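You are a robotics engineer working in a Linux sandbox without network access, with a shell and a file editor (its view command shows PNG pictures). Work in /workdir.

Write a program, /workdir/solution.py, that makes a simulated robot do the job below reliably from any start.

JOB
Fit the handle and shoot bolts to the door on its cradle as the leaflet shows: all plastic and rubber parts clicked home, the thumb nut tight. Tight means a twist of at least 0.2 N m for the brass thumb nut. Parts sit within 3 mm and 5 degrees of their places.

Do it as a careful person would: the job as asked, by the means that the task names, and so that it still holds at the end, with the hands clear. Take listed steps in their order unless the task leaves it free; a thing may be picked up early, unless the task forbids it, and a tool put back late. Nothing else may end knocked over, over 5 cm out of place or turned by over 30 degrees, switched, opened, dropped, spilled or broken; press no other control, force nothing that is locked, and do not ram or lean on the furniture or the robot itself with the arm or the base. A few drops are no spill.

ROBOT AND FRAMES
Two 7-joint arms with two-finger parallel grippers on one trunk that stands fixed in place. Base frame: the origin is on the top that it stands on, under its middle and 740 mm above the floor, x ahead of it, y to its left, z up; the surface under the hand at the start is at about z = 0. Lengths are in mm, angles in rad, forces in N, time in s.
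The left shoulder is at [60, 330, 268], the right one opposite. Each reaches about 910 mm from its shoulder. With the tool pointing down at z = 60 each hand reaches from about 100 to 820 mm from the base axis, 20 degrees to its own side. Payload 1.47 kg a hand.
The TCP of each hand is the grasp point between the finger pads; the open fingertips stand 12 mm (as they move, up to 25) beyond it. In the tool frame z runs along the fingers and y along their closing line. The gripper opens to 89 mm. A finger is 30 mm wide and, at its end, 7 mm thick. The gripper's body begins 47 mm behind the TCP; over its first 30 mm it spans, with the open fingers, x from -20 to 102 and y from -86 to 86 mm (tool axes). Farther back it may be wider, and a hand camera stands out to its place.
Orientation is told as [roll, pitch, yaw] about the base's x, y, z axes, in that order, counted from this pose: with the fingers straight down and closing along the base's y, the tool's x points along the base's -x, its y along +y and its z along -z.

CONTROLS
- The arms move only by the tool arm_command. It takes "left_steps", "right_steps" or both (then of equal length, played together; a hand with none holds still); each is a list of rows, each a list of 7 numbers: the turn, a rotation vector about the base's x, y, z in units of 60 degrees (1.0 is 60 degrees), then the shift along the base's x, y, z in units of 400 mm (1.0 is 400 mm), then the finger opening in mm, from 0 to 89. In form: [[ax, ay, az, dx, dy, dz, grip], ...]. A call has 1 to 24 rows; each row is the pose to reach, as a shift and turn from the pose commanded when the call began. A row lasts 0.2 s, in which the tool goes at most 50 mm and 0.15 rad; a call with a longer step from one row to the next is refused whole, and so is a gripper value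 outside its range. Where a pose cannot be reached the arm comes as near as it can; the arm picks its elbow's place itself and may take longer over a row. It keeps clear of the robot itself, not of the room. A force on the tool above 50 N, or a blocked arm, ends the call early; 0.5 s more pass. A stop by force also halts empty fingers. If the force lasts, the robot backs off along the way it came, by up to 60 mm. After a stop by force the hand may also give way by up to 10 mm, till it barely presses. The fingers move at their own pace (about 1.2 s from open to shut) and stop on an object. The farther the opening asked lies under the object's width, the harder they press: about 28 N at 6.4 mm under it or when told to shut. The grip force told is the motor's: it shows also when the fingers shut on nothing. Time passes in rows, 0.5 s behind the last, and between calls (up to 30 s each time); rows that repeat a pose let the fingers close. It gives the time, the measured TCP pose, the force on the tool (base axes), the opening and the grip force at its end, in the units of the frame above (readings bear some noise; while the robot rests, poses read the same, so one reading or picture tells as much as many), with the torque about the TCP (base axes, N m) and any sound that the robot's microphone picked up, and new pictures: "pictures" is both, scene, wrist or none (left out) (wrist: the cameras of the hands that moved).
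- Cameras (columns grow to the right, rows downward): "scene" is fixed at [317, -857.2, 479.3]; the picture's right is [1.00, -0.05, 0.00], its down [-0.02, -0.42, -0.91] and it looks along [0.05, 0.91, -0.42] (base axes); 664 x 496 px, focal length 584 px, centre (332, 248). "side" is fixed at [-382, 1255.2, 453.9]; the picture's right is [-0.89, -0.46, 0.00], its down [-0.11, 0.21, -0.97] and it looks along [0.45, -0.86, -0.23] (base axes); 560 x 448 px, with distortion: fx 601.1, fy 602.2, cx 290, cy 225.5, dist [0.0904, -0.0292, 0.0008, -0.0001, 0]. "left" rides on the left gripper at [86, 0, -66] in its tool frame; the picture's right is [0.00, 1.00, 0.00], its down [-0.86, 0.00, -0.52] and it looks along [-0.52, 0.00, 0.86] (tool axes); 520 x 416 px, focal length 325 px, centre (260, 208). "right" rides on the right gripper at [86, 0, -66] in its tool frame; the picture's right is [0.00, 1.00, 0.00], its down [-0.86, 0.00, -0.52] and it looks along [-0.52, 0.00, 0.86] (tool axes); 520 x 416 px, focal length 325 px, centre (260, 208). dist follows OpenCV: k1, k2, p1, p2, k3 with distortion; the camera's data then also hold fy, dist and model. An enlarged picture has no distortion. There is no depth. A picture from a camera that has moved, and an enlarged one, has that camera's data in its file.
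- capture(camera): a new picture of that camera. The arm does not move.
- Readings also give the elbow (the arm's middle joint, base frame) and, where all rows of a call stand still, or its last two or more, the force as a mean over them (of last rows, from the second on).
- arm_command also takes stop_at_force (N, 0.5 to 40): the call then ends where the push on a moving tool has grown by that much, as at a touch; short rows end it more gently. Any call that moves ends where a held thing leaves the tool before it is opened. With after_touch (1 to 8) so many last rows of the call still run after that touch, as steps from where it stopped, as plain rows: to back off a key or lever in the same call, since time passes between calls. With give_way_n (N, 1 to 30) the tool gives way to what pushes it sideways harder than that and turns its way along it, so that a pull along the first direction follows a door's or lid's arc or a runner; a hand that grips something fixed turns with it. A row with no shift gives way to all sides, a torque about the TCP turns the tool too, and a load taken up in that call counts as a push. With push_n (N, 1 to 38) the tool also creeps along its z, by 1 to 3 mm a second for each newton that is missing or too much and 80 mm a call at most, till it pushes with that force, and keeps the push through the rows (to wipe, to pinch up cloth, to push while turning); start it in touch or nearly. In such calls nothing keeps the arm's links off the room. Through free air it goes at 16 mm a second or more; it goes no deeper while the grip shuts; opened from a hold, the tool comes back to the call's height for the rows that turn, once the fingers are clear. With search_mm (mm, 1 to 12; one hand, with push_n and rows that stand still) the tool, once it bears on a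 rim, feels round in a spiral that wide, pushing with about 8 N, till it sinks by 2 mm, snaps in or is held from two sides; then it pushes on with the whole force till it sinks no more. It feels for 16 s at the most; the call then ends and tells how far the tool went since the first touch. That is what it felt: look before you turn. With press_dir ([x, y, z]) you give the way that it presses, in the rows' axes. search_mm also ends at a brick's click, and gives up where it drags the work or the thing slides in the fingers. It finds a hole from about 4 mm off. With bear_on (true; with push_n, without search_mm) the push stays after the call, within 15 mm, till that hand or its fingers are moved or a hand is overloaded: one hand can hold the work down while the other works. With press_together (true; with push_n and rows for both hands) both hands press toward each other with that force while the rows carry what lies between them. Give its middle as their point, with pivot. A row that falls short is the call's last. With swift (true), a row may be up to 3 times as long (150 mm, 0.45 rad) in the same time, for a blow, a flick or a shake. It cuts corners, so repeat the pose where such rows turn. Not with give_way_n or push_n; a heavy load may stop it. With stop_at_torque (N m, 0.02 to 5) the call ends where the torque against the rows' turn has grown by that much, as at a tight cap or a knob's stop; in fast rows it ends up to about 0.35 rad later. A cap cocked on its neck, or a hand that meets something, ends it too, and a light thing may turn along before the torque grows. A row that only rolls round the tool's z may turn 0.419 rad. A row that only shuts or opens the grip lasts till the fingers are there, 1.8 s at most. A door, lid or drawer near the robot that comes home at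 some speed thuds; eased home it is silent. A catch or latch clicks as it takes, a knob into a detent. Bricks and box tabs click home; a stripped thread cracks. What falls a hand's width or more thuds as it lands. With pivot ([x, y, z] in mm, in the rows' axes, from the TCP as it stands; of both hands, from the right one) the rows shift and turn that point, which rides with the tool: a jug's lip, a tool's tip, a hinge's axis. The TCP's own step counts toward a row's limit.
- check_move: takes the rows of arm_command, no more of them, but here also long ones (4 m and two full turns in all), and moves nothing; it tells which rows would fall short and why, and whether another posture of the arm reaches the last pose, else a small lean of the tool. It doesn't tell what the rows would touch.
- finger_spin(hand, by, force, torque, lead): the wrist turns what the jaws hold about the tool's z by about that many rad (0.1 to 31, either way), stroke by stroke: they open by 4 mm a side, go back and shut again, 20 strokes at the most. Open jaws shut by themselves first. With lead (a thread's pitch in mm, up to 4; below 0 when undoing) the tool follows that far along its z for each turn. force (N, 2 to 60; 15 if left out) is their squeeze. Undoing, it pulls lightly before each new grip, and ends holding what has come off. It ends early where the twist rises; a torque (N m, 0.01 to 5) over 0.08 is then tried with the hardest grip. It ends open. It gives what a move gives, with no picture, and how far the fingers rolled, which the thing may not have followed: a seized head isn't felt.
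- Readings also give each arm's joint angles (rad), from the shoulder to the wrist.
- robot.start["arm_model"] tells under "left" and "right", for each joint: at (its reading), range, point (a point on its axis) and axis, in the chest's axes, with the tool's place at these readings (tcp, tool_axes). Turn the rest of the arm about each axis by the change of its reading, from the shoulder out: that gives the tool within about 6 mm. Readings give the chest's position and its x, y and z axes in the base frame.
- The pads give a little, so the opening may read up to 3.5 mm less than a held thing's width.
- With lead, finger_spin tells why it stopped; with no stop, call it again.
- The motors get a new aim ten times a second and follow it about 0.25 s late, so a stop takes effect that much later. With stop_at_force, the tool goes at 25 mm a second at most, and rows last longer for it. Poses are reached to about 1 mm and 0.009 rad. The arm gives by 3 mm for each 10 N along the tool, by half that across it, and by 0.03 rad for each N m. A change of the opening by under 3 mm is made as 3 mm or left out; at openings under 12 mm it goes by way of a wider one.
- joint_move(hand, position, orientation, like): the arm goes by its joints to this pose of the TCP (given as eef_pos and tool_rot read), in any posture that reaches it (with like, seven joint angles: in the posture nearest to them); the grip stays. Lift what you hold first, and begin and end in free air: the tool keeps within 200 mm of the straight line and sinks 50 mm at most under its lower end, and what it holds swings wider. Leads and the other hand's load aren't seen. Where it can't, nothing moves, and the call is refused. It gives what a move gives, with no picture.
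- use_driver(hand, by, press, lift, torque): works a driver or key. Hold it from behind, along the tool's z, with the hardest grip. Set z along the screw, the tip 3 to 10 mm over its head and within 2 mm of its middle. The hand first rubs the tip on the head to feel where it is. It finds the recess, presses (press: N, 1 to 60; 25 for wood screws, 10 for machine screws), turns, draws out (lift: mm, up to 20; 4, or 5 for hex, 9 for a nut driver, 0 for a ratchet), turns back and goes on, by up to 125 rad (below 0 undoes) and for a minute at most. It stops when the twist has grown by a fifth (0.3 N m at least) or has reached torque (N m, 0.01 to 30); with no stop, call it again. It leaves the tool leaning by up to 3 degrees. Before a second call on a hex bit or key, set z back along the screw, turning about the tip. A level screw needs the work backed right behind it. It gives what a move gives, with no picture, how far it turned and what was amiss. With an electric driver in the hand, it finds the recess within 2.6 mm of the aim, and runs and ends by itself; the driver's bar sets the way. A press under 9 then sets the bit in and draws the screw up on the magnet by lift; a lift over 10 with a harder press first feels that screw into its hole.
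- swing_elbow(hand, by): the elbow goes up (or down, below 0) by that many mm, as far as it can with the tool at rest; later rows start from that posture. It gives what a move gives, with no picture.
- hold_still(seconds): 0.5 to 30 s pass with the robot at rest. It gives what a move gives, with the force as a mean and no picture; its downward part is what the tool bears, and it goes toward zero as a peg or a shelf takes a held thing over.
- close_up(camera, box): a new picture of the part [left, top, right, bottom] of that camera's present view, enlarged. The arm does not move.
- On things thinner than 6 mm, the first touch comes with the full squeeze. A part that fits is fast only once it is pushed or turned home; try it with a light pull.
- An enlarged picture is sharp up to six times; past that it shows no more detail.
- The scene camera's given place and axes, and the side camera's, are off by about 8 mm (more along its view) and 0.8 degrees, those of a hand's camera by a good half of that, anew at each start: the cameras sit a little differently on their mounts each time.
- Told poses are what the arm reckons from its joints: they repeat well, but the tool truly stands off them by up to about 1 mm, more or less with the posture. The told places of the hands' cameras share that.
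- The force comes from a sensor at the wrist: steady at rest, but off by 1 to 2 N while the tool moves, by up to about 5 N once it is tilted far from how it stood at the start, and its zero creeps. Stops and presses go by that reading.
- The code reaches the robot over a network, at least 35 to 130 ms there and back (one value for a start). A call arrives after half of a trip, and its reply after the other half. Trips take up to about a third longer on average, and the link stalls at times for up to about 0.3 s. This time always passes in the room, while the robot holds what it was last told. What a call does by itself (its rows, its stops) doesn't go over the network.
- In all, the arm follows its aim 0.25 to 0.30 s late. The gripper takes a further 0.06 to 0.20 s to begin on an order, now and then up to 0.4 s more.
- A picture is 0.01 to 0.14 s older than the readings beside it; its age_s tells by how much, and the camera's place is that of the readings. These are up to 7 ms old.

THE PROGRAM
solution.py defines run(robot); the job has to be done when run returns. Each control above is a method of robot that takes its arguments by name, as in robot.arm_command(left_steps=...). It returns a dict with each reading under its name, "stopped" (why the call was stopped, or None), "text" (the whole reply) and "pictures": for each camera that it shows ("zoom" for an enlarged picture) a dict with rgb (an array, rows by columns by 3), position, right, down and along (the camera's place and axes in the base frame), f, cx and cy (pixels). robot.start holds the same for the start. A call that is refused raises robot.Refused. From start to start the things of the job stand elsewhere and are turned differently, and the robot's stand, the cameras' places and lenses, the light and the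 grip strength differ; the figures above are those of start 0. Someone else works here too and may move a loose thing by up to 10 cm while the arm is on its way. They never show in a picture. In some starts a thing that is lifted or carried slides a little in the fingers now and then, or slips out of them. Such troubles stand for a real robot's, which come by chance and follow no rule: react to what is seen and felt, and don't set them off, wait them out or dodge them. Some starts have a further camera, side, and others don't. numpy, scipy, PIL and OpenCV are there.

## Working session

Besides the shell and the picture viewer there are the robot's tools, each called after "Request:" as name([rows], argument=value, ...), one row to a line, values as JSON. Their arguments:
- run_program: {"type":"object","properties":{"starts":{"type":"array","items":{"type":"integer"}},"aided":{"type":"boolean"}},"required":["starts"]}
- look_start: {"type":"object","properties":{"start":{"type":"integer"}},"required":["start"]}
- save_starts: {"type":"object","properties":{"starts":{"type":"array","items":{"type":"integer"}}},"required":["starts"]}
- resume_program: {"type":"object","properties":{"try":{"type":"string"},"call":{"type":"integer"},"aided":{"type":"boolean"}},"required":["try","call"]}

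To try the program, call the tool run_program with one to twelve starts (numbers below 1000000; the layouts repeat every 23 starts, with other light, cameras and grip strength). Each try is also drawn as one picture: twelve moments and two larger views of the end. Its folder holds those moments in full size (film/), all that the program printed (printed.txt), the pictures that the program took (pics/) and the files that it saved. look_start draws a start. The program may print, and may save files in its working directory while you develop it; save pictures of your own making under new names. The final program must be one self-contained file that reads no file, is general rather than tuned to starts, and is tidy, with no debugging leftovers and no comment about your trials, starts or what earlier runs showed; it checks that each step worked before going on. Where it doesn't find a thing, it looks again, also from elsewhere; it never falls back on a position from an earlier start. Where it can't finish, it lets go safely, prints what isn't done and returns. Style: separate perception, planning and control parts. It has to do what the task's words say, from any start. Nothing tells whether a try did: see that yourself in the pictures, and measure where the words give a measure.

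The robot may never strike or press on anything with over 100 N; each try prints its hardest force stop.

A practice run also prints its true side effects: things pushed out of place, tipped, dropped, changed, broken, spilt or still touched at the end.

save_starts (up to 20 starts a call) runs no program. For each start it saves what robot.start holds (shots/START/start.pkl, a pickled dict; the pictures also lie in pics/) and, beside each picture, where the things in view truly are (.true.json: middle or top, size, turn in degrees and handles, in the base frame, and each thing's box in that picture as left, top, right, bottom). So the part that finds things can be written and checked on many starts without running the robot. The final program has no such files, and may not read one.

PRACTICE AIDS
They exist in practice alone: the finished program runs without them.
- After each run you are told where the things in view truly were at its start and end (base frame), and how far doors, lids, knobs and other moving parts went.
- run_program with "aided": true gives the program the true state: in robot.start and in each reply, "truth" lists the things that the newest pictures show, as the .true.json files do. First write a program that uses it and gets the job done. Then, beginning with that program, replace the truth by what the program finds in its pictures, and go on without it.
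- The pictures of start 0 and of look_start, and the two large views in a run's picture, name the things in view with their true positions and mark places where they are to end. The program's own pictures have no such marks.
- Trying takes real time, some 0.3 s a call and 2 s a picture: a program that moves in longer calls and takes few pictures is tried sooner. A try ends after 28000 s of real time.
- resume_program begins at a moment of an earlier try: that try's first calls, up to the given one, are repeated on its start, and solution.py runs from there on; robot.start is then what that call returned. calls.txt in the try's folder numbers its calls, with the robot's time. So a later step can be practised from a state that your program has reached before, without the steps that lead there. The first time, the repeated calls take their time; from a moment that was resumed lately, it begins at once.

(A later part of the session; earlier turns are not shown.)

```bash
cd /workdir && cat src/45_planner.py
```

```text
class Relief:
    """The height of the things over a stretch of the bench, with the things swollen by three margins."""

    def __init__(self, solids, low, high, cell, margins):
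        self.low, self.cell = np.array(low, float), cell
        heights = np.zeros(np.ceil((high - self.low) / cell).astype(int), np.float32)
        for planes, corners in solids.bodies:
            first = np.maximum((corners.min(axis=0)[:2] - margins[0] - self.low) // cell, 0).astype(int)
            last = np.minimum((corners.max(axis=0)[:2] + margins[0] - self.low) // cell + 2, heights.shape).astype(int)
            if np.all(last > first):
                x, y = np.mgrid[first[0]:last[0], first[1]:last[1]] * cell + self.low[:, None, None]
                patch = heights[first[0]:last[0], first[1]:last[1]]
                np.maximum(patch, body_top(planes, x, y, margins[0]), out=patch)
        sizes = [2 * round((margin - margins[0]) / cell) + 1 for margin in margins]
        self.heights = np.dstack([cv2.dilate(heights, cv2.getStructuringElement(cv2.MORPH_ELLIPSE, (size, size)))
                                  for size in sizes])

    def room(self, points):
        """For each row of points, how far the lowest stays above the things, at each margin."""
        points = points.astype(np.float32)
        rows, columns = ((points[..., k] - np.float32(self.low[k])) / np.float32(self.cell) for k in (0, 1))
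        heights = cv2.remap(self.heights, columns, rows, cv2.INTER_NEAREST)
        return np.stack([(points[..., 2] - heights[..., k]).min(axis=1) for k in range(3)], axis=1)

    def room_at(self, tools, probes):
        """The same for probe points that ride with each of some tool poses."""
        probes = np.c_[probes, np.ones(len(probes))].T.astype(np.float32)
        batches = np.array_split(np.asarray(tools, np.float32)[:, :3], len(tools) // 300 + 1)
        return np.vstack([self.room((batch.reshape(-1, 4) @ probes).reshape(len(batch), 3, -1).swapaxes(1, 2))
                          for batch in batches])


@functools.lru_cache(None)
def probes_of(gap, sweep):
    """Probe points on the fingers, and on the rest of the hand."""
    boxes = finger_boxes(gap, sweep)
    return box_probes(boxes[:8], 3.4), box_probes(boxes[8:] + HAND_BOXES, 15.0)


Holds = namedtuple("Holds", "poses widths costs leaders")
Holds.__doc__ = "Tool poses in a part's frame; leaders names for each a hold that is turned the same way."
Berth = namedtuple("Berth", "pose release care anchor perch", defaults=[0.0])
Berth.__doc__ = """A place for a part: how far above it the fingers may let go, the cost of a leaning tool,
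the thing with the hole or pin that takes the part, if any, and how high the part rests till it is made fast."""
Options = namedtuple("Options", "keys tools parts joints costs")
Options.__doc__ = "The holds that work at a berth; a key numbers the hand and the hold."
Grip = namedtuple("Grip", "hand tool part width opening room berth")
Grip.__doc__ = "Poses of the tool and of the part, the part's width, the opening and the room under the fingers."


HEADROOM = 55.0  # how far above its work a hand comes and goes
TILTS = np.radians([a + b for a in range(0, 360, 90) for b in (0, 10, 18, 25, 35, 45, 55, 65, 72, 80)])


@functools.lru_cache(None)
def holds_of(kind):
    """All the ways in which the pads can cover enough of a pinch of this kind of part."""
    body = np.vstack([kind.shape.points, kind.shape.solids.corners])
    offsets = np.array([(across, 0, depth) for across in range(-12, 13, 2) for depth in range(-4, 9)])
    poses, widths, costs, leaders = [], [], [], []
    for pinch in kind.pinches:
        side, tip, endwise = np.cross(pinch.up, pinch.axis), fingertip(pinch.width), pinch.axis is Z
        face = np.array([a * pinch.half_length * side + b * pinch.half_height * pinch.up
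                         for a in np.linspace(-1, 1, 9) for b in np.linspace(-1, 1, 13)])
        tilts = [0.0] if endwise and not kind.folds else TILTS
        for tilt, flip in itertools.product(tilts, (1, -1) if kind.folds == 1 or endwise else (1,)):
            z = -np.cos(tilt) * pinch.up - np.sin(tilt) * side
            R = np.c_[np.cross(flip * pinch.axis, z), flip * pinch.axis, z]
            pads, rest = (points @ R - offsets[:, None] for points in (face, body - pinch.middle))
            # the pads end a little short of the fingertips
            cover = (np.abs(pads[..., 0]) < 14.5) * np.clip(-pads[..., 2] / 2.5 - 0.3, 0, 1)
            share = cover.mean(axis=1) * (cover.max(axis=1) > 0.85)
            in_way = (np.abs(rest[..., 1]) > pinch.width / 2 + 0.3) & (np.abs(rest[..., 0]) < 17) & (rest[..., 2] < 1)
            enough = share > (0.7 if endwise else 0.2)
            if kind in THIN_KINDS and tilt % PI == 0:  # upright fingers can go on down to the ground
                enough |= (offsets[:, 2] >= 0) & (np.abs(offsets[:, 0]) <= 8)
            good = np.flatnonzero(enough & ~(in_way | (rest[..., 2] < -55)).any(axis=1))
            if len(good):
                leaders += [len(poses) + len(good) // 2] * len(good)
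            for k in good:
                poses.append(pose(R, pinch.middle + R @ (offsets[k] - tip * Z)))
                hidden = max(-inverse(poses[-1])[0, 3] - 25, 0)  # the seat should lie on the camera's side
                widths.append(pinch.width)
                costs.append(4 * (1 - share[k]) ** 2 + 0.04 * abs(offsets[k, 0]) + 0.04 * abs(offsets[k, 2] - 4)
                             + 0.3 * hidden + pinch.cost)
    return Holds(*map(np.array, (poses, widths, costs, leaders)))


def alike(poses, T, span, turned):
    """Which of some poses lie within so many mm and rad of another."""
    near = np.linalg.norm(poses[:, :3, 3] - T[:3, 3], axis=1) < span
    return near & ((poses[:, :3, :3] * T[:3, :3]).sum(axis=(1, 2)) > 1 + 2 * np.cos(turned))


def tool_down(position, yaw, pitch=0.0):
    return pose(turn(yaw * Z) @ turn(pitch * Y) @ TOOL_DOWN, position)


class Planner:
    """Plans for the bench as it is known now, leaving out the things that are being worked on."""

    REGRIP = 4.0  # the cost of setting a part down on its way

    def __init__(self, bench, hands, without=(), failed=(), foreseen=None):
        self.bench, self.hands, self.failed = bench, hands, failed
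        self.solids = bench.solids(without) + (foreseen or Solids())
        self.coarse = Relief(self.solids + TRUNK_PLATE, (-200, -1300), (950, 1300), 4.0, (6, 12, 22))
        self._fine = {}

    def fine(self, point):
        key = tuple(np.round(point[:2] / 20))
        if key not in self._fine:
            self._fine[key] = Relief(self.solids, 20 * np.array(key) - 90, 20 * np.array(key) + 90, 0.5, (0.7, 2, 4.5))
        return self._fine[key]

    def postures(self, hand, tools):
        """Joint angles for tool poses, with a cost that is infinite where the arm can't go or rise from."""
        joints, room = hand.kinematics.solve(tools)
        spare, rows = hand.kinematics.spare(joints), room > 0
        if rows.any():
            raised, room_above = hand.kinematics.solve(at(z=HEADROOM) @ tools[rows])
            room[rows] = np.minimum(room[rows], room_above + 0.02)
            spare[rows] = np.minimum(spare[rows], hand.kinematics.spare(raised))
        clear = self.coarse.room(hand.kinematics.forearm(joints))[:, 0] > 0
        cost = 8 * np.maximum(0.3 - room, 0) + np.maximum(70 - spare, 0) ** 2 / 1000 + 0.5 * hand.parked
        cost += 5.0 * sum(alike(tools, tool, 70, 0.5) for failed_hand, tool in self.failed if failed_hand is hand)
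        for tool in hand.beyond:
            clear &= ~alike(tools, tool, 25, 0.25)
        return joints, np.where((room > 0.04) & clear & (spare > 0), cost, np.inf)

    def crowding(self, tools, width, sweep):
        """The cost of how near the hand comes to other things at each pose; infinite where it would touch."""
        fingers, body = probes_of(width, sweep)
        room = self.fine(np.median(tools[:, :3, 3], axis=0)).room_at(tools, fingers)
        costs = 1.2 * np.maximum(1.5 - room[:, 0], 0) + (room[:, 1:] < 0.3) @ (2.0, 0.7)
        costs[room[:, 0] < 0.3] = np.inf
        free = np.isfinite(costs)
        if free.any():
            room = self.coarse.room_at(tools[free], body)
            costs[free] += np.where(room[:, 0] > 3, (room[:, 1:] < (6, 12)) @ (1.5, 0.4), np.inf)
        return costs

    def options(self, kind, holds, berth, placing):
        """The holds that work for picking a part from a berth, or for placing it there."""
        parts = np.array([berth.pose @ face @ twin for face in kind.faces for twin in kind.twins])
        parts[:, 2, 3] += placing * berth.release
        leaders, group = np.unique(holds.leaders, return_inverse=True)
        led = parts[:, None] @ holds.poses[leaders]
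        lean, slope = np.arccos(np.clip(-led[..., 2, 2], -1, 1)), np.abs(led[..., 2, 1])
        usable = (lean < 1.16) & (slope < (0.15 if placing else 0.6))
        joints, reach = np.zeros((2, *usable.shape, 7)), np.full((2, *usable.shape), np.inf)
        for side, hand in enumerate(self.hands if usable.any() else ()):
            joints[side][usable], reach[side][usable] = self.postures(hand, led[usable])
        reach += (berth.care if placing else 1.5) * lean ** 2 + 6 * slope + 0.5 * np.maximum(-led[..., 2, 0], 0)
        reach += 0.3 * berth.release * (placing and berth.anchor is None)
        variant, hold = np.nonzero(np.isfinite(reach).any(axis=0)[:, group])
        tools, costs = parts[variant] @ holds.poses[hold], np.zeros(len(hold))
        for width in np.unique(holds.widths[hold]):
            rows = holds.widths[hold] == width
            costs[rows] = self.crowding(tools[rows], width, 5 if placing else 7)
        costs = costs + reach[:, variant, group[hold]]
        side, row = np.nonzero(np.isfinite(costs))
        return Options(side * len(holds.poses) + hold[row], tools[row], parts[variant[row]],
                       joints[side, variant[row], group[hold[row]]], costs[side, row])

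    def picks(self, kind, T):
        """The holds that work for picking a part that lies at a pose."""
        return self.options(kind, holds_of(kind), Berth(T, 0, 0, None), False)

    def _grip(self, holds, options, row, berth, sweeps):
        side, hold = divmod(options.keys[row], len(holds.poses))
        tool, width = options.tools[row], holds.widths[hold]
        rooms = [self.fine(tool[:3, 3]).room_at([tool], probes_of(width, sweep)[0])[0] for sweep in sweeps]
        sweep = max([s for s, room in zip(sweeps, rooms) if room[1] > 0.3], default=sweeps[0])
        return Grip(self.hands[side], tool, options.parts[row], width, width + sweep, rooms[0][0], berth)

    def route(self, part, goals, stops=()):
        """The first pick and placement on the cheapest way of a part to one of the goals, by way of any stops.

        Gives its cost too, which is infinite where there is no way.
        """
        kind, holds, here = part.kind, holds_of(part.kind), Berth(part.pose, 0, 0, None)
        styles = np.tile(holds.costs, 2)

        def cheapest(options):
            costs = np.full(len(styles), np.inf)
            np.minimum.at(costs, options.keys, options.costs)
            return costs

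        pick = self.picks(kind, part.pose)
        if not len(pick.keys):
            return np.inf, None, None
        berths = [*goals, *stops]
        places = [self.options(kind, holds, berth, True) for berth in berths]
        arrivals = np.array([cheapest(place) for place in places])
        departures = [cheapest(self.picks(kind, stop.pose)) + styles + self.REGRIP for stop in stops]
        onward = np.r_[np.zeros(len(goals)), np.full(len(stops), np.inf)]
        for _ in range(3):
            remainder = (arrivals + onward[:, None]).min(axis=0)
            onward[len(goals):] = [(departure + remainder).min() for departure in departures]
        totals = arrivals + onward[:, None] + cheapest(pick) + styles
        best = (np.inf, None, None, None)
        for index, key in zip(*np.unravel_index(np.argsort(totals, axis=None)[:200], totals.shape)):
            if totals[index, key] >= best[0]:
                break
            place, hand = places[index], self.hands[key // len(holds.poses)]
            first, second = np.flatnonzero(pick.keys == key), np.flatnonzero(place.keys == key)
            travel = (np.abs(pick.joints[first] - hand.joints).max(axis=1)[:, None]
                      + np.abs(pick.joints[first, None] - place.joints[second]).max(axis=2))
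            costs = pick.costs[first, None] + place.costs[second] + 0.15 * travel + onward[index] + styles[key]
            a, b = np.unravel_index(costs.argmin(), costs.shape)
            best = min(best, (costs[a, b], index, first[a], second[b]), key=lambda choice: choice[0])
        cost, index, first, second = best
        if index is None:
            return np.inf, None, None
        return (cost, self._grip(holds, pick, first, here, (7, 11, 16)),
                self._grip(holds, places[index], second, berths[index], (5, 9)))

    def journey(self, part, seats=()):
        """The route to the first of some seats, with as few stops tried as will do; without seats, to a free spot.

        At a stop the part stands on the board, or lies in its usual way, as it does now, or on its side.
        """
        if not seats:
            route = self.route(part, self.spots(part))
            return route if route[0] < 12 else self.route(part, self.spots(part) + self.spots(part, part.pose))
        goals, stops = seats[:1], seats[1:] + self.stands(part.kind)
        route = self.route(part, goals, stops)
        for limit, rest in zip((17, 28, 45), (None, part.pose, *part.kind.rests[1:2])):
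            if route[0] > limit:
                stops = stops + self.spots(part, rest)
                route = self.route(part, goals, stops)
        return route

    def placement(self, hand, kind, held, width, berths):
        """The best way to place a part as the hand now holds it, or None."""
        holds = Holds(np.array([inverse(held)]), np.array([width]), np.zeros(1), np.zeros(1, int))
        choices = []
        for berth in berths:
            options = self.options(kind, holds, berth, True)
            costs = options.costs + 0.3 * np.abs(options.joints - hand.joints).max(axis=1, initial=0)
            choices += [(costs[row], options, row, berth) for row in np.flatnonzero(options.keys == hand.side)]
        if not choices:
            return None
        return self._grip(holds, *min(choices, key=lambda choice: choice[0])[1:], (5, 9))

    def stands(self, kind):
        """The free places on the kit board where a part can stand upright."""
        places = {GUIDE: GUIDE_STANDS, BUFFER: BUFFER_STANDS}.get(kind, [])
        poses = [self.bench.board.pose @ at(x, y, BOARD_TOP) for x, y in places]
        free = [T for T in poses if self.coarse.room_at([T], kind.shape.points * (1, 1, 0))[0, 1] > -1]
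        return [Berth(T, 4.0, 2.0, self.bench.board) for T in free]

    def spots(self, part, rest=None, releases=(1.0, 6.0)):
        """Berths on free stretches of the bench, near a part and where both arms reach.

        The part lies there in its usual way, or tilted as in a given pose.
        """
        kind, near = part.kind, part.middle
        rest = kind.rests[0] if rest is None else kind.grounded(rest[:3, :3])
        heights = self.coarse.heights[..., 0]
        rows, columns = np.mgrid[:heights.shape[0]:3, :heights.shape[1]:3].reshape(2, -1)
        points = np.c_[self.coarse.low + self.coarse.cell * np.c_[rows, columns], heights[rows, columns]]
        offsets = points[:, 1] - self.bench.cradle.pose[1, 3]
        inside = (points[:, 0] > 110) & (points[:, 0] < 620) & (offsets > -510) & (offsets < 400)
        free = np.full(len(points), -kind.radius)
        for level in (0, BOARD_TOP):
            bare = (np.abs(heights - level) < 0.5).astype(np.uint8)
            free += cv2.distanceTransform(bare, cv2.DIST_L2, 5)[rows, columns] * self.coarse.cell
        points, free = points[inside & (free > 12)], free[inside & (free > 12)]
        if not len(points):
            return []
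        reaches = np.array([np.linalg.norm((points - hand.kinematics.shoulder)[:, :2], axis=1) for hand in self.hands])
        strain = np.maximum(np.abs(reaches - 430) - 130, 0) / 25
        costs = np.maximum(70 - free, 0) / 8 + 2 * (points[:, 2] > 0) + np.linalg.norm(points - near, axis=1) / 300
        chosen = {int(np.argmin(costs + share)) for share in (strain.min(axis=0), strain.max(axis=0))}
        return [Berth(shifted(T, points[k]), release, 1.5, None)
                for k in chosen for release in releases for T in kind.spun(rest, PI / 3)]

    def placement_aside(self, hand, part, held, width):
        """The same on a free stretch of the bench: lying in its usual way if it can, else as it is held."""
        for rest in (None, tool_down((0, 0, 0), 0) @ held, hand.pose @ held):
            grip = self.placement(hand, part.kind, held, width, self.spots(part, rest, (1, 5, 10, 18)))
            if grip:
                return grip
        return None

    @staticmethod
    def _pushers(part, frame, dragging):
        """Poses of shut fingers just behind, or on top of, a part that is to go along a frame's x, and their costs."""
        corners = apply(inverse(frame) @ part.pose, part.shape.solids.corners)
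        (rear, _, low), high = corners.min(axis=0), corners[:, 2].max()
        top = corners[corners[:, 2] > high - 0.8]
        tools, costs = [], []
        for yaw, pitch, roll in itertools.product(range(4), (0, 0.35, -0.35, 0.7, -0.7), np.arange(-3, 4) * 0.22):
            R = turn(roll * X) @ turn(pitch * Y) @ turn(yaw * PI / 2 * Z) @ TOOL_DOWN
            fingers = probes_of(0.0, 0.0)[0] @ R.T
            lowest, places = fingers[:, 2].min(), []
            if dragging:
                tip = fingers[fingers[:, 2] < lowest + 0.8].mean(axis=0)
                for aside in 0.35 * np.ptp(top, axis=0) * np.array([0 * X, X, -X, Y, -Y]):
                    place = top.mean(axis=0) + aside - tip
                    places.append((np.r_[place[:2], high + 1.2 - lowest], 0.2 * np.linalg.norm(aside)))
            else:
                for z, aside in itertools.product((low + 2, (low + high) / 2 - 1), (0, -4, 4)):
                    tips = fingers[fingers[:, 2] - lowest < max(high - z, 1)]
                    places.append(((rear - 3 - tips[:, 0].max(), aside - tips[:, 1].mean(), z - lowest),
                                   0.2 * abs(aside) + (yaw % 2 == 0) + 0.2 * (z - low)))
            tools += [frame @ pose(R, place) for place, _ in places]
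            costs += [3 * pitch ** 2 + 4 * roll ** 2 + cost for _, cost in places]
        return np.array(tools), np.array(costs)

    def _pushes(self, part, dragging):
        """The free pushes of a part: each with its shift, the fingers' first poses and their costs."""
        middle, corners = part.middle, apply(part.pose, part.shape.solids.corners)
        span, floor = part.kind.radius + 190, corners[:, 2].min()
        around, crowded = (Relief(solids, middle[:2] - span, middle[:2] + span, 1.0, (0.7, 2, 4.5))
                           for solids in (self.solids, self.solids + part.solids))
        core, near = middle + (0.7, 0.7, 0) * (corners - middle), self.solids.near(middle, span)
        core[:, 2] = floor + 2.5
        fingers, body = probes_of(0.0, 0.0)
        headings, axis = np.arange(24) * PI / 12, part.pose[:3, 2]
        if dragging and not part.kind.folds and abs(axis[2]) < 0.5:  # dragged across its axis, it would only roll
            headings = np.arctan2(axis[1], axis[0]) + np.array([0, PI])
        for heading in headings:
            frame = at(*middle[:2], 0, heading)
            tools, costs = self._pushers(part, frame, dragging)
            for length in range(0, 131, 10):
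                shift = length * frame[:3, 0]
                room = (around if length else crowded).room_at(pose(position=shift) @ tools, fingers)
                tools, costs = tools[room[:, 0] > 0.3], (costs + 0.3 * (room[:, 1] < 0.3))[room[:, 0] > 0.3]
                if len(tools):
                    clear = self.coarse.room_at(pose(position=shift) @ tools, body)[:, 0] > 3
                    best = np.argsort(costs[clear])[:240]
                    tools, costs = tools[clear][best], costs[clear][best]
                blocked = near.clearance(core + shift).min() < 0 or near.level_under(core + shift).max() < floor - 2.5
                if not len(tools) or (length and blocked):
                    break
                if length in (20, 40, 60, 90, 130):
                    yield shift, tools[:120], costs[:120]

    def _shoves(self, part, dragging):
        """Some pushes or drags that the arms can do, each with a cost that tells how well the part then lies."""
        corners, pushes, choices = apply(part.pose, part.shape.solids.corners), [], []
        for shift, tools, costs in self._pushes(part, dragging):
            gap = min(self.solids.clearance(corners + shift + 3 * Z).min(), 45)
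            cost = 0.05 * np.linalg.norm(shift) - 0.1 * gap + 0.1 * max(110 - (part.middle + shift)[0], 0)
            pushes.append((shift, tools, costs + cost))
        for shift, tools, costs in sorted(pushes, key=lambda push: push[2].min()):
            totals = np.array([costs + sum(self.postures(hand, pose(position=end) @ tools)[1] for end in (0, shift))
                               for hand in self.hands])
            side, row = np.unravel_index(totals.argmin(), totals.shape)
            if np.isfinite(totals[side, row]):
                picks = self.picks(part.kind, shifted(part.pose, shift))
                cost = totals[side, row] + picks.costs.min(initial=20) - np.log1p(len(picks.keys)) + 4 * dragging
                choices.append((cost, self.hands[side], tools[row], shift, dragging))
            if len(choices) >= 12 and min(choice[0] for choice in choices) < 3 + 4 * dragging or len(choices) >= 40:
                break
        return choices

    def shove(self, part):
        """The best way to move a part with shut fingers to where it can be taken, or None.

        Gives the hand, its first pose, its shift, and whether it drags the part by its top rather than pushing it.
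        """
        choices = self._shoves(part, False)
        if min((choice[0] for choice in choices), default=np.inf) > 6:
            choices += self._shoves(part, True)
        return min(choices, key=lambda choice: choice[0])[1:] if choices else None

    def touch(self, point, gap, sweep, leans):
        """The best hand and pose for bringing the fingertips, at a gap, down on a point; or None."""
        tools, costs = [], []
        for yaw, lean in itertools.product(np.arange(24) * PI / 12, leans):
            for across in [12 * np.sign(lean)] if lean else (0, -4, 4) if len(leans) > 1 else (0,):
                tools.append(tool_down(point, yaw, lean) @ at(across, 0, -fingertip(gap)))
                costs.append(30 * lean ** 2 + 0.1 * abs(across))
        tools = np.array(tools)
        return self._best(self.hands, tools, costs + self.crowding(tools, gap, sweep))

    def _best(self, hands, tools, costs):
        choices = []
        for hand in hands:
            joints, reach = self.postures(hand, tools)
            totals = costs + reach + 0.3 * np.abs(joints - hand.joints).max(axis=1)
            choices.append((totals.min(), hand, tools[totals.argmin()]))
        cost, hand, tool = min(choices, key=lambda choice: choice[0])
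        return (hand, tool) if np.isfinite(cost) else None

    def viewpoint(self, hands, point, reach, pitch, radius=0.0, unlike=(), heading=None):
        """The best hand and pose for seeing a point from so far off, from another side than some views."""
        targets = point + radius * np.array([X, -X, Y, -Y, 0 * Z]) + 3 * Z
        others = (self.solids + TRUNK_PLATE).near(point, reach)
        tools, costs = [], []
        for yaw, lean, scale in itertools.product(np.arange(24) * PI / 12, (0.55, 0.25, -0.05, -0.35), (1, 1.3)):
            camera = tool_down((0, 0, 0), yaw, lean) @ hands[0].mount
            eye = point - scale * reach * camera[:3, 2]
            tools.append(tool_down(eye - camera[:3, 3], yaw, lean))
            same = sum(max(0.6 - angle(eye - point, view.eye - point), 0) for view in unlike)
            hidden = others.hide(targets, eye).mean() if radius else 0
            astray = 0 if heading is None else abs(wrap(yaw - heading))
            costs.append(3 * abs(lean - pitch) + 5 * (scale - 1) + 12 * same + 6 * hidden + 1.2 * astray)
        tools = np.array(tools)
        room = self.coarse.room_at(tools, self._outline(89.0))[:, 2]
        return self._best(hands, tools, np.where(room > 25, costs, np.inf))

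    def parking(self, hand):
        """A pose out of the other arm's way."""
        place = (170, 2.5 * hand.kinematics.shoulder[1], 330)
        tools = np.array([tool_down(place, yaw) for yaw in np.arange(24) * PI / 12])
        return self._best([hand], tools, 0.0)[1]

    @staticmethod
    def _outline(gap):
        return box_probes(finger_boxes(gap) + HAND_BOXES, 25.0)

    def way(self, hand, target, load=None):
        """A free way to a pose: straight moves out, joint angles across, and straight moves in."""
        probes = np.vstack([self._outline(hand.gap)] + ([] if load is None else [load]))
        tight = hand.kinematics.spare([hand.joints, hand.kinematics.solve(target)[0][0]]).min(initial=0) - 3

        def gates(T):
            """Poses to swing from or to: their cost, the corner on the way, the pose, its joints and the room."""
            outward = (T[:3, 3] - hand.kinematics.shoulder) * (1, 1, 0)
            easier = unit(outward) * np.clip(400 - np.linalg.norm(outward), -180, 120)
            legs = [[shifted(T, lift * Z + share * step) for share in np.linspace(0, 1, 8)]
                    for lift in (0, 30, 65, 110, 170, 250) for step in (0 * X, 110 * X, easier)]
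            legs += [[shifted(T, share * (easier + lift * Z)) for share in np.linspace(0, 1, 8)] for lift in (70, 150)]
            ends = np.array([leg[k] for leg in legs for k in (0, -1)])
            joints, reach = hand.kinematics.solve(ends)
            reach[hand.kinematics.spare(joints) < tight] = -1
            for tool in hand.beyond:
                reach[alike(ends, tool, 25, 0.25) & ~alike(ends, T, 1, 0.1)] = -1
            rooms = [self.coarse.room_at(leg, probes)[:, 0].min() + 10 if distance(leg[0], leg[-1]) else np.inf
                     for leg in legs]
            return [(distance(T, leg[0]) + 1.5 * distance(leg[0], leg[-1]), leg[0], leg[-1], q, room)
                    for leg, q, r, room in zip(legs, joints[1::2], np.minimum(reach[::2], reach[1::2]), rooms)
                    if r > 0 or distance(T, leg[-1]) < 1]

        choices = []
        outs = [gate if gate[0] else (*gate[:3], hand.joints, gate[4]) for gate in gates(hand.pose)]
        for out, into in sorted(itertools.product(outs, gates(target)), key=lambda pair: pair[0][0] + pair[1][0]):
            joints = np.linspace(out[3], into[3], int(np.abs(into[3] - out[3]).max() / 0.06) + 2)
            swing = self.coarse.room_at(hand.kinematics.chain(joints)[0], probes)[:, 1:].mean(axis=1).min()
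            least = min(out[4], into[4], swing, self.coarse.room(hand.kinematics.forearm(joints))[:, 0].min() + 18,
                        hand.kinematics.spare(joints).min() - tight + 15)
            choices.append((least, (out[1:3], joints, (into[2], into[1], target))))
            if least >= 18:
                break
        least, way = max(choices, key=lambda choice: choice[0])
        return way if least > 10 else None

    def door_grips(self, poses):
        """Tool poses in the door's frame for carrying it by opposite places of its wall, one for each hand.

        They have to work at each of some poses of the door, the first of which is its present one.
        """
        places = [((x, 179.15), 0.0, abs(x) / 30) for x in (0, -25, 25)]
        places += [((x, y), PI / 2, 1.0) for x in (-64.15, 64.15) for y in (140, 120)]
        turns, choices = list(itertools.product((0, PI), np.radians(range(-30, 31, 10)))), []
        for (x, y), yaw, cost in places:
            grips = {}
            for hand, side in zip(self.hands, (1, -1)):
                holds = np.array([tool_down((side * x, side * y, 5 + 14 * abs(np.sin(lean))), yaw + flip, lean)
                                  @ at(z=-fingertip(2)) for flip, lean in turns])
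                costs = 6 * np.square(turns)[:, 1] + sum(self.crowding(T @ holds, 2.0, 16) for T in poses)
                costs += np.where(np.abs(holds[:, :3, 1] @ poses[0][2, :3]) < 0.35, 0, np.inf)
                raised, reach = self.postures(hand, shifted(poses[0], 110 * Z) @ holds)
                for T in poses[:2]:
                    joints, further = self.postures(hand, T @ holds)
                    reach = reach + np.where(np.abs(joints - raised).max(axis=1) < 2.5, further, np.inf)
                grips[hand], cost = holds[(costs + reach).argmin()], cost + (costs + reach).min()
            choices.append((cost, grips))
        cost, grips = min(choices, key=lambda choice: choice[0])
        return grips if np.isfinite(cost) else None
```

```bash
cd /workdir && cat src/60_control.py; ls runs/046_start43 | head -20; ls runs/046_start43/film
```

```text
# ======================================================================================
# Control
# ======================================================================================

class Trouble(Exception):
    """A step did not go as planned."""


class Rig:
    """The robot, with its newest readings."""

    def __init__(self, robot):
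        self.robot, self.readings = robot, robot.start
        self.hands = [Hand(self, side, name) for side, name in enumerate(("left", "right"))]
        self.clicks = 0  # those that were heard, less those that were heard coming undone
        self.loss = {}  # where the hands stood when a held thing fell

    def call(self, control, **arguments):
        try:
            self.readings = getattr(self.robot, control)(**arguments)
        except self.robot.Refused as refusal:
            raise Trouble(f"{control} was refused: {refusal}") from None
        heard = str(self.readings.get("heard"))
        self.clicks += heard.count("snap") + heard.count("click") - heard.count("pop")
        if "left the tool" in str(self.readings["stopped"]):
            self.loss = {hand: hand.pose for hand in self.hands}
        return self.readings

    def play(self, paths, **options):
        """Runs rows that take each hand through its poses; tells why they were stopped."""
        steps = {hand.name + "_steps": hand.rows(path) for hand, path in paths.items()}
        reply = self.call("arm_command", **steps, **options)
        short = {what: why for what, why in reply.items() if "out of reach" in what}
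        for hand, path in paths.items():
            if any(hand.name in what for what in short) and distance(hand.pose, path[-1]) > 8:
                hand.beyond.append(path[-1])
        return reply["stopped"] or next(iter(short.values()), None)

    def move(self, targets, stride=45.0, rest=0, **options):
        """Takes hands straight to their targets, by so many mm a row, and rests for some rows."""
        steps = {hand: difference(target, hand.pose) for hand, target in targets.items()}
        count = int(np.ceil(max(max(np.linalg.norm(s[:3]) / 0.14, np.linalg.norm(s[3:]) / stride, 1)
                                for s in steps.values())))
        calls = int(np.ceil(count / (24 - rest)))
        count = int(np.ceil(count / calls))
        shares = np.minimum(np.arange(1, count + rest + 1) / count, 1) / calls
        for _ in range(calls):
            paths = {hand: [moved(hand.pose, step * share) for share in shares] for hand, step in steps.items()}
            stopped = self.play(paths, **options)
            if stopped:
                return stopped
        return None


class Hand:
    """One arm with its gripper and its camera."""

    def __init__(self, rig, side, name):
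        self.rig, self.side, self.name = rig, side, name
        start = rig.readings
        chest = pose(np.array(start["chest axes"]).T, start["chest position"])
        self.kinematics = Kinematics(start["arm_model"][name], chest)
        self.opening = min(self.gap, 89.0)
        self.lens = View(start["pictures"][name], name)
        self.mount = inverse(self.pose) @ self.lens.told
        self.correction = np.eye(4)
        self.parked = False
        self.beyond = []  # poses that the arm would not go to

    def _reading(self, key):
        return self.rig.readings[f"{self.name}_{key}"]

    @property
    def pose(self):
        return pose(Rotation.from_euler("xyz", self._reading("tool_rot")).as_matrix() @ TOOL_DOWN,
                    self._reading("eef_pos"))

    @property
    def joints(self):
        return np.array(self._reading("joint angles"))

    @property
    def gap(self):
        return self._reading("finger_gap")

    @property
    def force(self):
        return np.array(self._reading("force"))

    @property
    def twist(self):
        return float(self.pose[:3, 2] @ self._reading("wrist_torque"))

    def holds(self, width):
        return max(width - 6, 1.5) < self.gap < width + 2.5

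    def rows(self, path):
        scale = np.repeat([PI / 3, 400.0], 3)
        return [[*map(float, difference(T, self.pose) / scale), float(self.opening)] for T in path]

    def move(self, target, **options):
        return self.rig.move({self: target}, **options)

    def reach(self, target, **options):
        """A straight move that has to arrive, or else is taken back."""
        start = self.pose
        if distance(start, target) > 1.5:
            stopped = self.move(target, **options)
            if distance(self.pose, target) > (3 if stopped else 8):
                self.move(start, stride=30)
                raise Trouble(f"the {self.name} hand did not get there: {stopped}")

    def rise(self, height):
        """Goes straight up, and on where only a change of its load has stopped it."""
        top = shifted(self.pose, height * Z)
        if "left the tool" in (self.move(top, stride=30) or ""):
            self.move(top, stride=30)

    def jaws(self, opening):
        if abs(opening - self.opening) > 2:
            self.opening = opening
            self.rig.play({self: [self.pose]})

    def bear_down(self, rows, **options):
        """Pushes straight down for some rows."""
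        return self.rig.play({self: [self.pose] * rows}, press_dir=[0, 0, -1], **options)

    def change_push(self, newtons):
        """Presses down so much harder, or less, making up for how the arm yields: upward and outward."""
        outward = unit((self.pose[:3, 3] - self.kinematics.shoulder) * (1, 1, 0))
        self.move(shifted(self.pose, -newtons * (0.25 * outward + 0.5 * Z)), stride=7 if newtons < 0 else 2)

    def _swing(self, target, joints):
        orientation = Rotation.from_matrix(target[:3, :3] @ TOOL_DOWN).as_euler("xyz")
        stopped = self.rig.call("joint_move", hand=self.name, position=target[:3, 3].tolist(),
                                orientation=orientation.tolist(), like=joints.tolist())["stopped"]
        if stopped:
            raise Trouble(f"the {self.name} arm was stopped: {stopped}")

    def lead(self, tools):
        """Takes the tool through a line of poses that lie close together."""
        path = [self.pose]
        for T in tools:
            step = difference(T, path[-1])
            count = int(max(np.linalg.norm(step[:3]) / 0.12, np.linalg.norm(step[3:]) / 40)) + 1
            path += [moved(path[-1], step * (k + 1) / count) for k in range(count)]
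        for k in range(1, len(path), 18):
            rows = path[k:k + 18]
            stopped = self.rig.play({self: rows})
            if distance(self.pose, rows[-1]) > 5:
                reached = int(np.argmin([distance(self.pose, T) for T in path]))
                for T in path[max(reached - 4, 0):max(reached, 1)][::-1]:
                    self.move(T)
                raise Trouble(f"the {self.name} arm was stopped: {stopped}")

    def follow(self, outward, joints, inward):
        """Takes a planned way. Where the arm won't go by its joints, the tool is led along the same path."""
        self.parked = False
        for T in outward:
            self.reach(T)
        tools = [*self.kinematics.chain(joints)[0][:-1], inward[0]]
        span = np.abs(joints[-1] - joints[0])
        ends = np.linspace(0, len(joints) - 1, int(max(span[0] / 1.1, span[4] / 1.6)) + 2).round().astype(int)
        for first, last in zip(ends, ends[1:]):
            try:
                self._swing(tools[last], joints[last])
            except Trouble:
                if distance(self.pose, tools[first]) > 20:
                    raise
                self.lead(tools[first + 1:last + 1])
        for T in inward:
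            self.reach(T)

    def _close_up(self, corner, size):
        box = [*map(float, corner), *map(float, np.minimum(corner + size, self.lens.size))]
        return self.rig.robot.close_up(camera=self.name, box=box)["pictures"]["zoom"]

    def _view(self, picture):
        return View(picture, self.name, self.correction, finger_solids(self.gap).placed(self.pose))

    def look(self, point, width):
        """An enlarged view that shows so many mm around a point."""
        self.lens.pose = self.pose @ self.mount @ self.correction
        size = self.lens.size * np.clip(width / self.lens.pixel_size(point) / self.lens.size[1], 1 / 6, 1)
        corner = np.clip(self.lens.project(point) - size / 2, 0, self.lens.size - size)
        return self._view(self._close_up(corner, size))

    def overview(self):
        """The camera's whole view, put together from four enlarged tiles of matched brightness."""
        size = self.lens.size / 2
        pictures = [self._close_up(size * corner, size) for corner in ((0, 0), (1, 0), (0, 1), (1, 1))]
        a, b, c, d = (picture["rgb"].astype(np.float32) + 1 for picture in pictures)
        b *= np.median(a[:, -1] / b[:, 0], axis=0)
        c *= np.median(a[-1] / c[0], axis=0)
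        d *= np.median(b[-1] / d[0], axis=0)
        return self._view(dict(pictures[0], rgb=np.vstack([np.hstack([a, b]), np.hstack([c, d])])))


calls.txt
f001_find_door.jpg
f002_find_door.jpg
f003_find_door.jpg
f004_find_door.jpg
f005_find_door.jpg
f006_fit.jpg
f007_fit.jpg
f008_fit.jpg
f009_fit.jpg
f010_fit.jpg
f011_fit.jpg
f012_fit.jpg
f013_fit.jpg
f014_fit.jpg
f015_fit.jpg
f016_fit.jpg
f017_fit.jpg
f018_fit.jpg
f019_fit.jpg
00_0s.png
01_41s.png
02_101s.png
03_146s.png
04_214s.png
05_306s.png
06_434s.png
07_595s.png
08_816s.png
09_1009s.png
10_1189s.png
11_1328s.png
```

```bash
cd /workdir && cat src/70_job.py | head -420
```

```text
# ======================================================================================
# The job
# ======================================================================================

class Stuck(Exception):
    """A step cannot be finished."""


SETBACKS = (Trouble, ArithmeticError, LookupError, ValueError, cv2.error)  # after these, a step is tried again


def attempts(count, what):
    yield from range(count)
    raise Stuck(f"{what} failed again and again")


class Worker:
    """Looks around the bench and moves parts on it."""

    def __init__(self, robot):
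        self.rig, self.bench = Rig(robot), Bench()
        self.hands = self.rig.hands
        self.failed = []  # hands and tool poses that led to trouble
        self.board_moved = False
        self.load = None  # the hand, the part, its pose in the tool frame and its width

    def planner(self, *without):
        return Planner(self.bench, self.hands, without, self.failed)

    def others(self, part, *more):
        return self.bench.solids([part, *more]).near(part.middle, part.kind.radius + 150)

    # ---------------------------------------------------------------- getting about

    def go(self, hand, target, alone=True):
        """Takes a hand to a pose in free air, with the other one out of its way."""
        if alone:
            self.park(self.hands[1 - hand.side])
        if self.load and self.load[0] is hand:
            _, part, held, _ = self.load
            way = self.planner(part).way(hand, target, apply(held, part.shape.points[::4]))
        else:
            way = self.planner().way(hand, target)
        if way is None:
            raise Trouble(f"there is no free way for the {hand.name} hand")
        hand.follow(*way)

    def park(self, hand):
        if not hand.parked:
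            self.go(hand, self.planner().parking(hand), alone=False)
            hand.parked = True

    def face(self, point, reach, pitch, part=None, hands=None, **wishes):
        """Brings a camera to where it sees a point from so far off, and gives its hand."""
        for _ in range(3):
            choice = self.planner(part).viewpoint(hands or self.hands, np.array(point, float), reach, pitch, **wishes)
            if choice is None:
                break
            try:
                self.go(*choice)
                return choice[0]
            except Trouble:
                self.failed.append(choice)
        raise Trouble(f"no camera can be brought to see {np.round(point)}")

    # ---------------------------------------------------------------- looking

    def sweep(self, points, height, heading=0.0):
        """Views straight down on some points, as far as they can be reached."""
        views = []
        for point in points:
            try:
                hand = self.face(point, height, 0.55, heading=heading)
                views.append(hand.overview())
            except Trouble as trouble:
                print(trouble)
        return views

    def calibrate(self, hand, door):
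        """Finds how the hand's camera sits, from views of the door from several sides. Gives the door's pose."""
        for _ in range(3):
            middle, sightings, views = door[:3, 3] * (1, 1, 0), [], []
            towards = (hand.kinematics.shoulder - middle) * (1, 1, 0)
            point = middle + unit(towards) * np.clip(np.linalg.norm(towards) - 550, 0, 110)
            while len(sightings) < 4 and len(views) < 6:
                views.append(self.face(point, 330, 0.25, hands=[hand], unlike=views).look(point, 600))
                found = find_door(views[-1], middle, 130, 130)
                if found.score > 0.38 and found.seen > 150:
                    sightings.append((views[-1], found.pose))
            if len(sightings) >= 3:
                hand.correction, door, spread = mount_correction(sightings)
                if spread < 1.6:
                    return door
        raise Trouble(f"the {hand.name} camera could not be calibrated")

    def locate(self, shape, views, centre, half_x, half_y, yaws):
        """The pose of a thing that stands flat in a region. Where some views leave doubt, more are added to them."""
        others = Solids(body for thing in self.bench.things for body in thing.solids.bodies)
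        found = find_flat(shape, views, centre, half_x, half_y, yaws, others)
        for heading, aside in ((PI, 0), (PI / 2, 100), (-PI / 2, -100)):
            if found.score < 0.4:
                views += self.sweep([centre + aside * X], 440, heading)
                found = find_flat(shape, views, centre, half_x, half_y, yaws, others)
        if found.score < 0.25:
            raise Trouble("the cradle, the kit board or the bolt rest was not found")
        return found.pose

    def explore(self):
        for _ in attempts(3, "looking at the bench"):
            self.bench.clear()
            try:
                return self.map_bench()
            except SETBACKS as trouble:
                print(trouble)

    def map_bench(self):
        """Finds the door, calibrates the cameras on it, and maps the bench around it."""
        bench = self.bench
        for hand in self.hands:
            self.park(hand)
        views = []
        for y, heading in ((-150, 0), (200, 0), (-500, 0), (0, PI), (-350, PI), (450, 0), (-750, 0)):
            views += self.sweep([(350, y, 0)], 520, heading)
            found = find_door(views[-1], (440, y, 0), 200, 400) if views else Fit(None, 0, 0)
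            if found.score > 0.38 and found.seen > 200:
                break
        else:
            raise Trouble("the door was not found")
        door = found.pose
        for hand in self.hands[::-1]:
            hand.jaws(0)
            door = self.calibrate(hand, door)
            own = [y for y in door[1, 3] + np.array([50, -210, -470, 310]) if (y > 40) == (hand.side == 0)]
            views += self.sweep([(330, y, 0) for y in own if abs(y - views[0].eye[1]) > 60], 520)
        for view in views:
            view.pose = view.told @ min(self.hands, key=lambda hand: hand.name != view.camera).correction
        bench.door = bench.add(DOOR, door)
        bench.cradle = bench.add(CRADLE, self.locate(CRADLE, views, (280, door[1, 3], 0), 110, 150, SQUARE))
        bench.find_neighbours(views)
        x, y, _ = bench.cradle.pose[:3, 3]
        bench.board = bench.add(BOARD, self.locate(BOARD, views, (x + 20, y - 320, 0), 100, 120, SQUARE))
        bench.add(RACK, self.locate(STOCKED_RACK, views, (330, y + 310, 0), 230, 120, np.arange(-12, 13) * 0.05))
        bench.scan(views, KINDS)

    def see_board(self):
        """Looks again where the kit board lies, if it may have been dragged."""
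        board, moved, self.board_moved = self.bench.board, self.board_moved, False
        if moved:
            views = self.sweep([board.middle], 340)
            yaws = yaw_of(board.pose) + np.array([-0.06, 0, 0.06])
            found = find_flat(BOARD, views, board.middle, 24, 24, yaws, self.bench.solids([board]), cell=2.0)
            if found.score > 0.3:
                board.pose = found.pose

    def searches(self, kind):
        """Looks for a kind of part in ever more thorough ways, pausing after each."""
        x, y, _ = self.bench.cradle.pose[:3, 3]
        for height, heading, xs, ys, thorough in (
                (520, PI, [350], (40, -220, -480, 300), False),
                (280, 0, [x], (-110, 110), True),
                (360, PI / 2, [170, 480], (-450, -230, -10, 210, 400), True),
                (360, -PI / 2, [120, 340, 560], (-520, -310, -100, 110, 320), True)):
            for point in itertools.product(xs, np.add(ys, y), [0]):
                self.bench.scan(self.sweep([point], height, heading), [kind], thorough)
                yield

    def inspect(self, part):
        """Looks at a part from close by and notes its pose; tells whether it is there."""
        kind, middle, others = part.kind, part.middle, self.others(part)
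        reach, width, radius = 190 + kind.radius, 2 * kind.radius + 60, min(kind.radius, 25)
        headings = [wrap(yaw_of(part.pose) + PI / 2, PI) + a for a in (0, PI)] if kind is BOLT else [None, None]
        try:
            hand = self.face(middle, reach, 0.25, part, radius=radius, heading=headings[0])
        except Trouble:
            self.bench.dismiss(part)
            raise
        views = [hand.look(middle, width)]
        found = resting = pose_from_one(kind, part.pose, views[0], others)
        may_slant = kind in LONG_KINDS and lies_over(self.bench.cradle, part)
        doubtful = may_slant or part.failures or found.seen < 60
        if doubtful or found.score * outline_share(kind, found.pose, views[0], others) < 0.5:
            hints = [found.pose, part.pose] if found.score > 0.45 else [part.pose, found.pose]
            self.face(middle, reach, 0.1, part, [hand], radius=radius, unlike=views, heading=headings[1])
            views.append(hand.look(middle, width))
            found = pose_from_two(kind, hints, views, others)
            share = np.mean([outline_share(kind, found.pose, view, others) for view in views])
            if found.score * max(share, 0.55) < (0.22 if kind is HANDLE else 0.3) or share < 0.22 or found.seen < 70:
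                self.bench.dismiss(part)
                self.bench.scan([hand.overview()], [kind], thorough=kind in LONG_KINDS or part.score == 1)
                return False
            if not may_slant and resting.score > 0.5 and kind.misfit(found.pose, resting.pose) < 3.2:
                found = resting
        part.pose, part.views, part.score = found.pose, views, 1.0
        self.bench.drop_doubles(part)
        return True

    def find(self, kind, near):
        """A loose part of a kind, seen from close by. One that is near a point comes first.

        Looks at doubtful sightings take turns with views of other places.
        """
        searches = self.searches(kind)
        for look in range(100):
            part = min(self.bench.loose([kind]), default=None,
                       key=lambda p: (np.linalg.norm(p.middle - near) > 30, p.failures // 2, not p.views))
            if part is None or (part.score < 0.35 and look % 2):
                if next(searches, "none left") == "none left" and part is None:
                    break
            elif part.views or self.inspect(part):
                return part
        raise Stuck(f"no {kind.name} was found")

    # ---------------------------------------------------------------- handling

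    def check_load(self):
        hand, part, held, width = self.load
        part.pose = hand.pose @ held
        if not hand.holds(width):
            raise Trouble(f"the fingers don't hold the {part.kind.name} as they should")

    def pick(self, part, grip):
        """Takes a part and lifts it a little. Tells False if a light pull shows that it is fast."""
        hand, kind = grip.hand, part.kind
        self.go(hand, shifted(grip.tool, HEADROOM * Z))
        hand.jaws(grip.opening)
        view, part.views = hand.look(part.middle, 2 * kind.radius + 40), []
        found = fit(kind.shape, grip.part, [view], RESTING, (4, 2, 1, 0.5), self.others(part))
        if found.seen > 25 and (found.score < 0.35 or kind.misfit(found.pose, grip.part) > 4):
            raise Trouble(f"the {kind.name} is not where it was seen")
        held = inverse(grip.tool) @ grip.part
        tool = found.pose @ inverse(held) if found.seen > 25 else grip.tool
        closing = tool[:3, 1]
        if abs(closing[2]) > 0.15:
            hand.move(shifted(tool, 15 * unit(Z - closing[2] * closing)), stride=5, stop_at_force=5)
        dip = grip.room + 2.5 if kind in THIN_KINDS and grip.room < 2 else 0  # thin parts are taken at the ground
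        hand.move(shifted(tool, -dip * Z), stride=5, stop_at_force=3 if dip else 5)
        if distance(hand.pose, shifted(tool, -dip / 2 * Z)) > 2.5 + dip / 6:
            raise Trouble(f"the fingers met something on their way to the {kind.name}")
        hand.jaws(0)
        if not hand.holds(grip.width):
            hand.jaws(grip.opening)
            raise Trouble(f"the fingers did not shut on the {kind.name} as they should")
        offset = apply(inverse(hand.pose), tool[:3, 3]) * (1, 0, 1)
        self.load, self.rig.loss = (hand, part, shifted(held, offset), grip.width), {}
        if not self.lift(grip.opening):
            return False
        self.check_load()
        return True

    def lift(self, opening):
        """Raises the load a little. Lets go, and tells False, if a light pull shows that it is fast on the door."""
        hand, part = self.load[:2]
        if self.bench.door.solids.clearance(part.middle[None])[0] < 40 and part.middle[2] > CRADLE_TOP:
            start = hand.pose
            for _ in range(3):
                hand.move(shifted(start, 9 * Z), stride=2, stop_at_force=4)
                if hand.pose[2, 3] > start[2, 3] + 4:
                    break
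            else:
                self.let_go(opening)
                return False
        hand.rise(30)
        return True

    def let_go(self, opening):
        hand, part, held, _ = self.load
        part.pose, self.load = hand.pose @ held, None
        hand.jaws(opening)
        hand.rise(HEADROOM)

    def hover(self, grip, berths):
        """Carries the load over its berth and looks how it sits in the fingers.

        Where it has slid, another way to place it is planned. Gives the grip and the view.
        """
        hand, part, held, width = self.load
        planner = self.planner(part)
        for _ in range(4):
            below = planner.coarse.room_at([grip.part], part.shape.points[::4])[0, 0]
            self.go(hand, shifted(grip.tool, (max(-below, 0) + 24) * Z))
            self.check_load()
            view = hand.look((part.middle + apply(grip.part, part.kind.middle)) / 2, 2 * part.kind.radius + 70)
            found = pose_in_hand(part.kind, part.pose, hand.pose, view)
            slid = part.kind.misfit(found.pose, part.pose) > part.kind.tolerance
            held = inverse(hand.pose) @ found.pose
            self.load = hand, part, held, width
            self.check_load()
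            if not slid:
                return grip, view
            grip = (planner.placement(hand, part.kind, held, width, [grip.berth])
                    or planner.placement(hand, part.kind, held, width, berths)
                    or planner.placement_aside(hand, part, held, width))
            if grip is None:
                break
        raise Trouble(f"the {part.kind.name} has slid in the fingers")

    def seat_in_sight(self, part, seat, anchor, views):
        """A part's seat as some views show it. A shoot bolt's tip is aimed at its notch in the door's wall."""
        seen = seat_as_seen(seat, anchor, views, self.others(part, anchor) + part.solids)
        if part.kind is not BOLT:
            return seen
        door = self.bench.door
        notch = seat_as_seen(seat @ at(180), door, views, self.others(part, door) + part.solids)
        return pose(align(seen[:3, 0], (notch - seen)[:3, 3]) @ seen[:3, :3], seen[:3, 3])

    def lower(self, hand, target, grip):
        """Lowers the load till it is home or nearly. Where it catches, the hand yields, then feels for the hole."""
        part, anchor = self.load[1], grip.berth.anchor

        def height():
            return hand.pose[2, 3] - target[2, 3]

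        def sink(to):
            return hand.move(shifted(target, to * Z), stride=4.5, stop_at_force=3)

        top, bottom = height(), -min(grip.berth.release + 1, grip.room - 0.3)
        hand.move(shifted(target, (top - 11) * Z))
        stopped = sink(top - 20) or sink(bottom)
        if anchor is None or not stopped or height() < 0.6:
            return True
        self.board_moved |= anchor is self.bench.board
        steady = anchor is not self.bench.board and part.kind not in (WASHER, HANDLE)
        yielding, feeling = {"push_n": 6, "give_way_n": 1.5}, {"push_n": 8, "search_mm": 3}
        for push in [yielding] + [feeling if steady else yielding] * 2:
            hand.bear_down(4, **push)
            hand.change_push(-0.85 * max(hand.force[2], 0))
            self.check_load()
            if height() > 1.6:
                hand.move(shifted(hand.pose, (bottom - height()) * Z), stride=4.5, stop_at_force=3)
            if height() < 1.6 or distance(hand.pose, shifted(target, height() * Z)) > 6:
                break
        return height() < 1.6

    def place(self, grip, berths=()):
        """Puts the load down at a berth, lets go and looks whether it is there."""
        hand, part = self.load[:2]
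        for nearer in (0.0, 1.4, -1.4):
            grip, view = self.hover(grip, berths)
            berth, seat = grip.berth, grip.part
            if berth.anchor:
                seat = self.seat_in_sight(part, seat, berth.anchor, [view])
            held = self.load[2]
            if not part.kind.folds:
                seat = pose(align((grip.tool @ held)[:3, 2], seat[:3, 2]) @ (grip.tool @ held)[:3, :3], seat[:3, 3])
            target = shifted(seat @ inverse(held), nearer * unit(np.cross(grip.tool[:3, 1], Z)))
            if self.lower(hand, target, grip):
                break
            if not self.lift(grip.opening):
                return
        else:
            raise Trouble(f"the {part.kind.name} did not go into its place")
        self.let_go(grip.opening)
        lying = shifted(seat, (berth.perch - berth.release) * Z)
        view = hand.look(apply(lying, part.kind.middle), 2 * part.kind.radius + 50)
        found = fit(part.shape, lying, [view], (0.02, 0.02, 0.1, 2, 2, 0.5), (2.5, 1.2, 0.6), self.others(part))
        part.pose, part.failures = lying, 0
        if found.score > 0.42 and part.kind.misfit(found.pose, lying) < 5:
            part.pose, part.views = found.pose, [view] * (found.score > 0.5 and part.kind in SMALL_KINDS)

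    def carry(self, part, seats=()):
        """Takes a part one stage towards the first of some seats, or aside. Tells False if it proves to be fast."""
        self.see_board()
        planner = self.planner(part)
        _, first, second = planner.journey(part, seats)
        if first is None or part.failures % 4 == 3:
            part.failures += 1
            self.make_room(part, seats)
            return True
        grip = first
        try:
            if not self.pick(part, first):
                return False
            grip = second
            self.place(second, [*seats, *planner.stands(part.kind)])
        except SETBACKS:
            self.failed.append((grip.hand, grip.tool))
            part.failures += 1
            self.recover(grip.hand)
            raise
        return True

    def recover(self, hand):
        """Frees a hand after trouble, setting down what it holds on a free spot."""
        if not self.load:
            return hand.rise(30)
        _, part, held, width = self.load
        part.pose, tips = hand.pose @ held, apply(hand.pose, [fingertip(hand.gap) * Z])
        if not hand.holds(width) and self.others(part).clearance(tips)[0] < 15:
            return self.let_go(max(width, hand.gap) + 5)  # the fingers may have shut on something else
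        if not self.lift(width + 5):
            return
        for _ in range(3):
            part.pose = hand.pose @ held
            grip = hand.gap > 1.5 and self.planner(part).placement_aside(hand, part, held, hand.gap + 2)
            try:
                if grip:
                    self.go(hand, shifted(grip.tool, 40 * Z))
                break
            except Trouble:
                self.failed.append((hand, grip.tool))
        if hand.gap > 1.5:
            hand.move(shifted(hand.pose, -hand.pose[2, 3] * Z), stride=5, stop_at_force=3)
            self.let_go(min(hand.gap + 12, 89))
        else:
            part.pose, self.load = self.rig.loss.get(hand, hand.pose) @ held, None
            part.pose = shifted(part.pose, (self.others(part).level_under(part.middle) + 8 - part.middle[2]) * Z)

    def shove(self, part):
        """Pushes or drags a part to where it lies more freely; tells whether there was a way to."""
        choice = self.planner(part).shove(part)
        if choice is None:
            return False
        hand, tool, shift, dragging = choice
        try:
            self.go(hand, shifted(tool, HEADROOM * Z))
            hand.jaws(0)
            start = tool
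            flat = part.kind in THIN_KINDS and self.others(part).level_under(part.middle) > part.middle[2] - 4
            if dragging or flat:
                hand.move(shifted(tool, -4 * Z), stride=3, stop_at_force=2)
```

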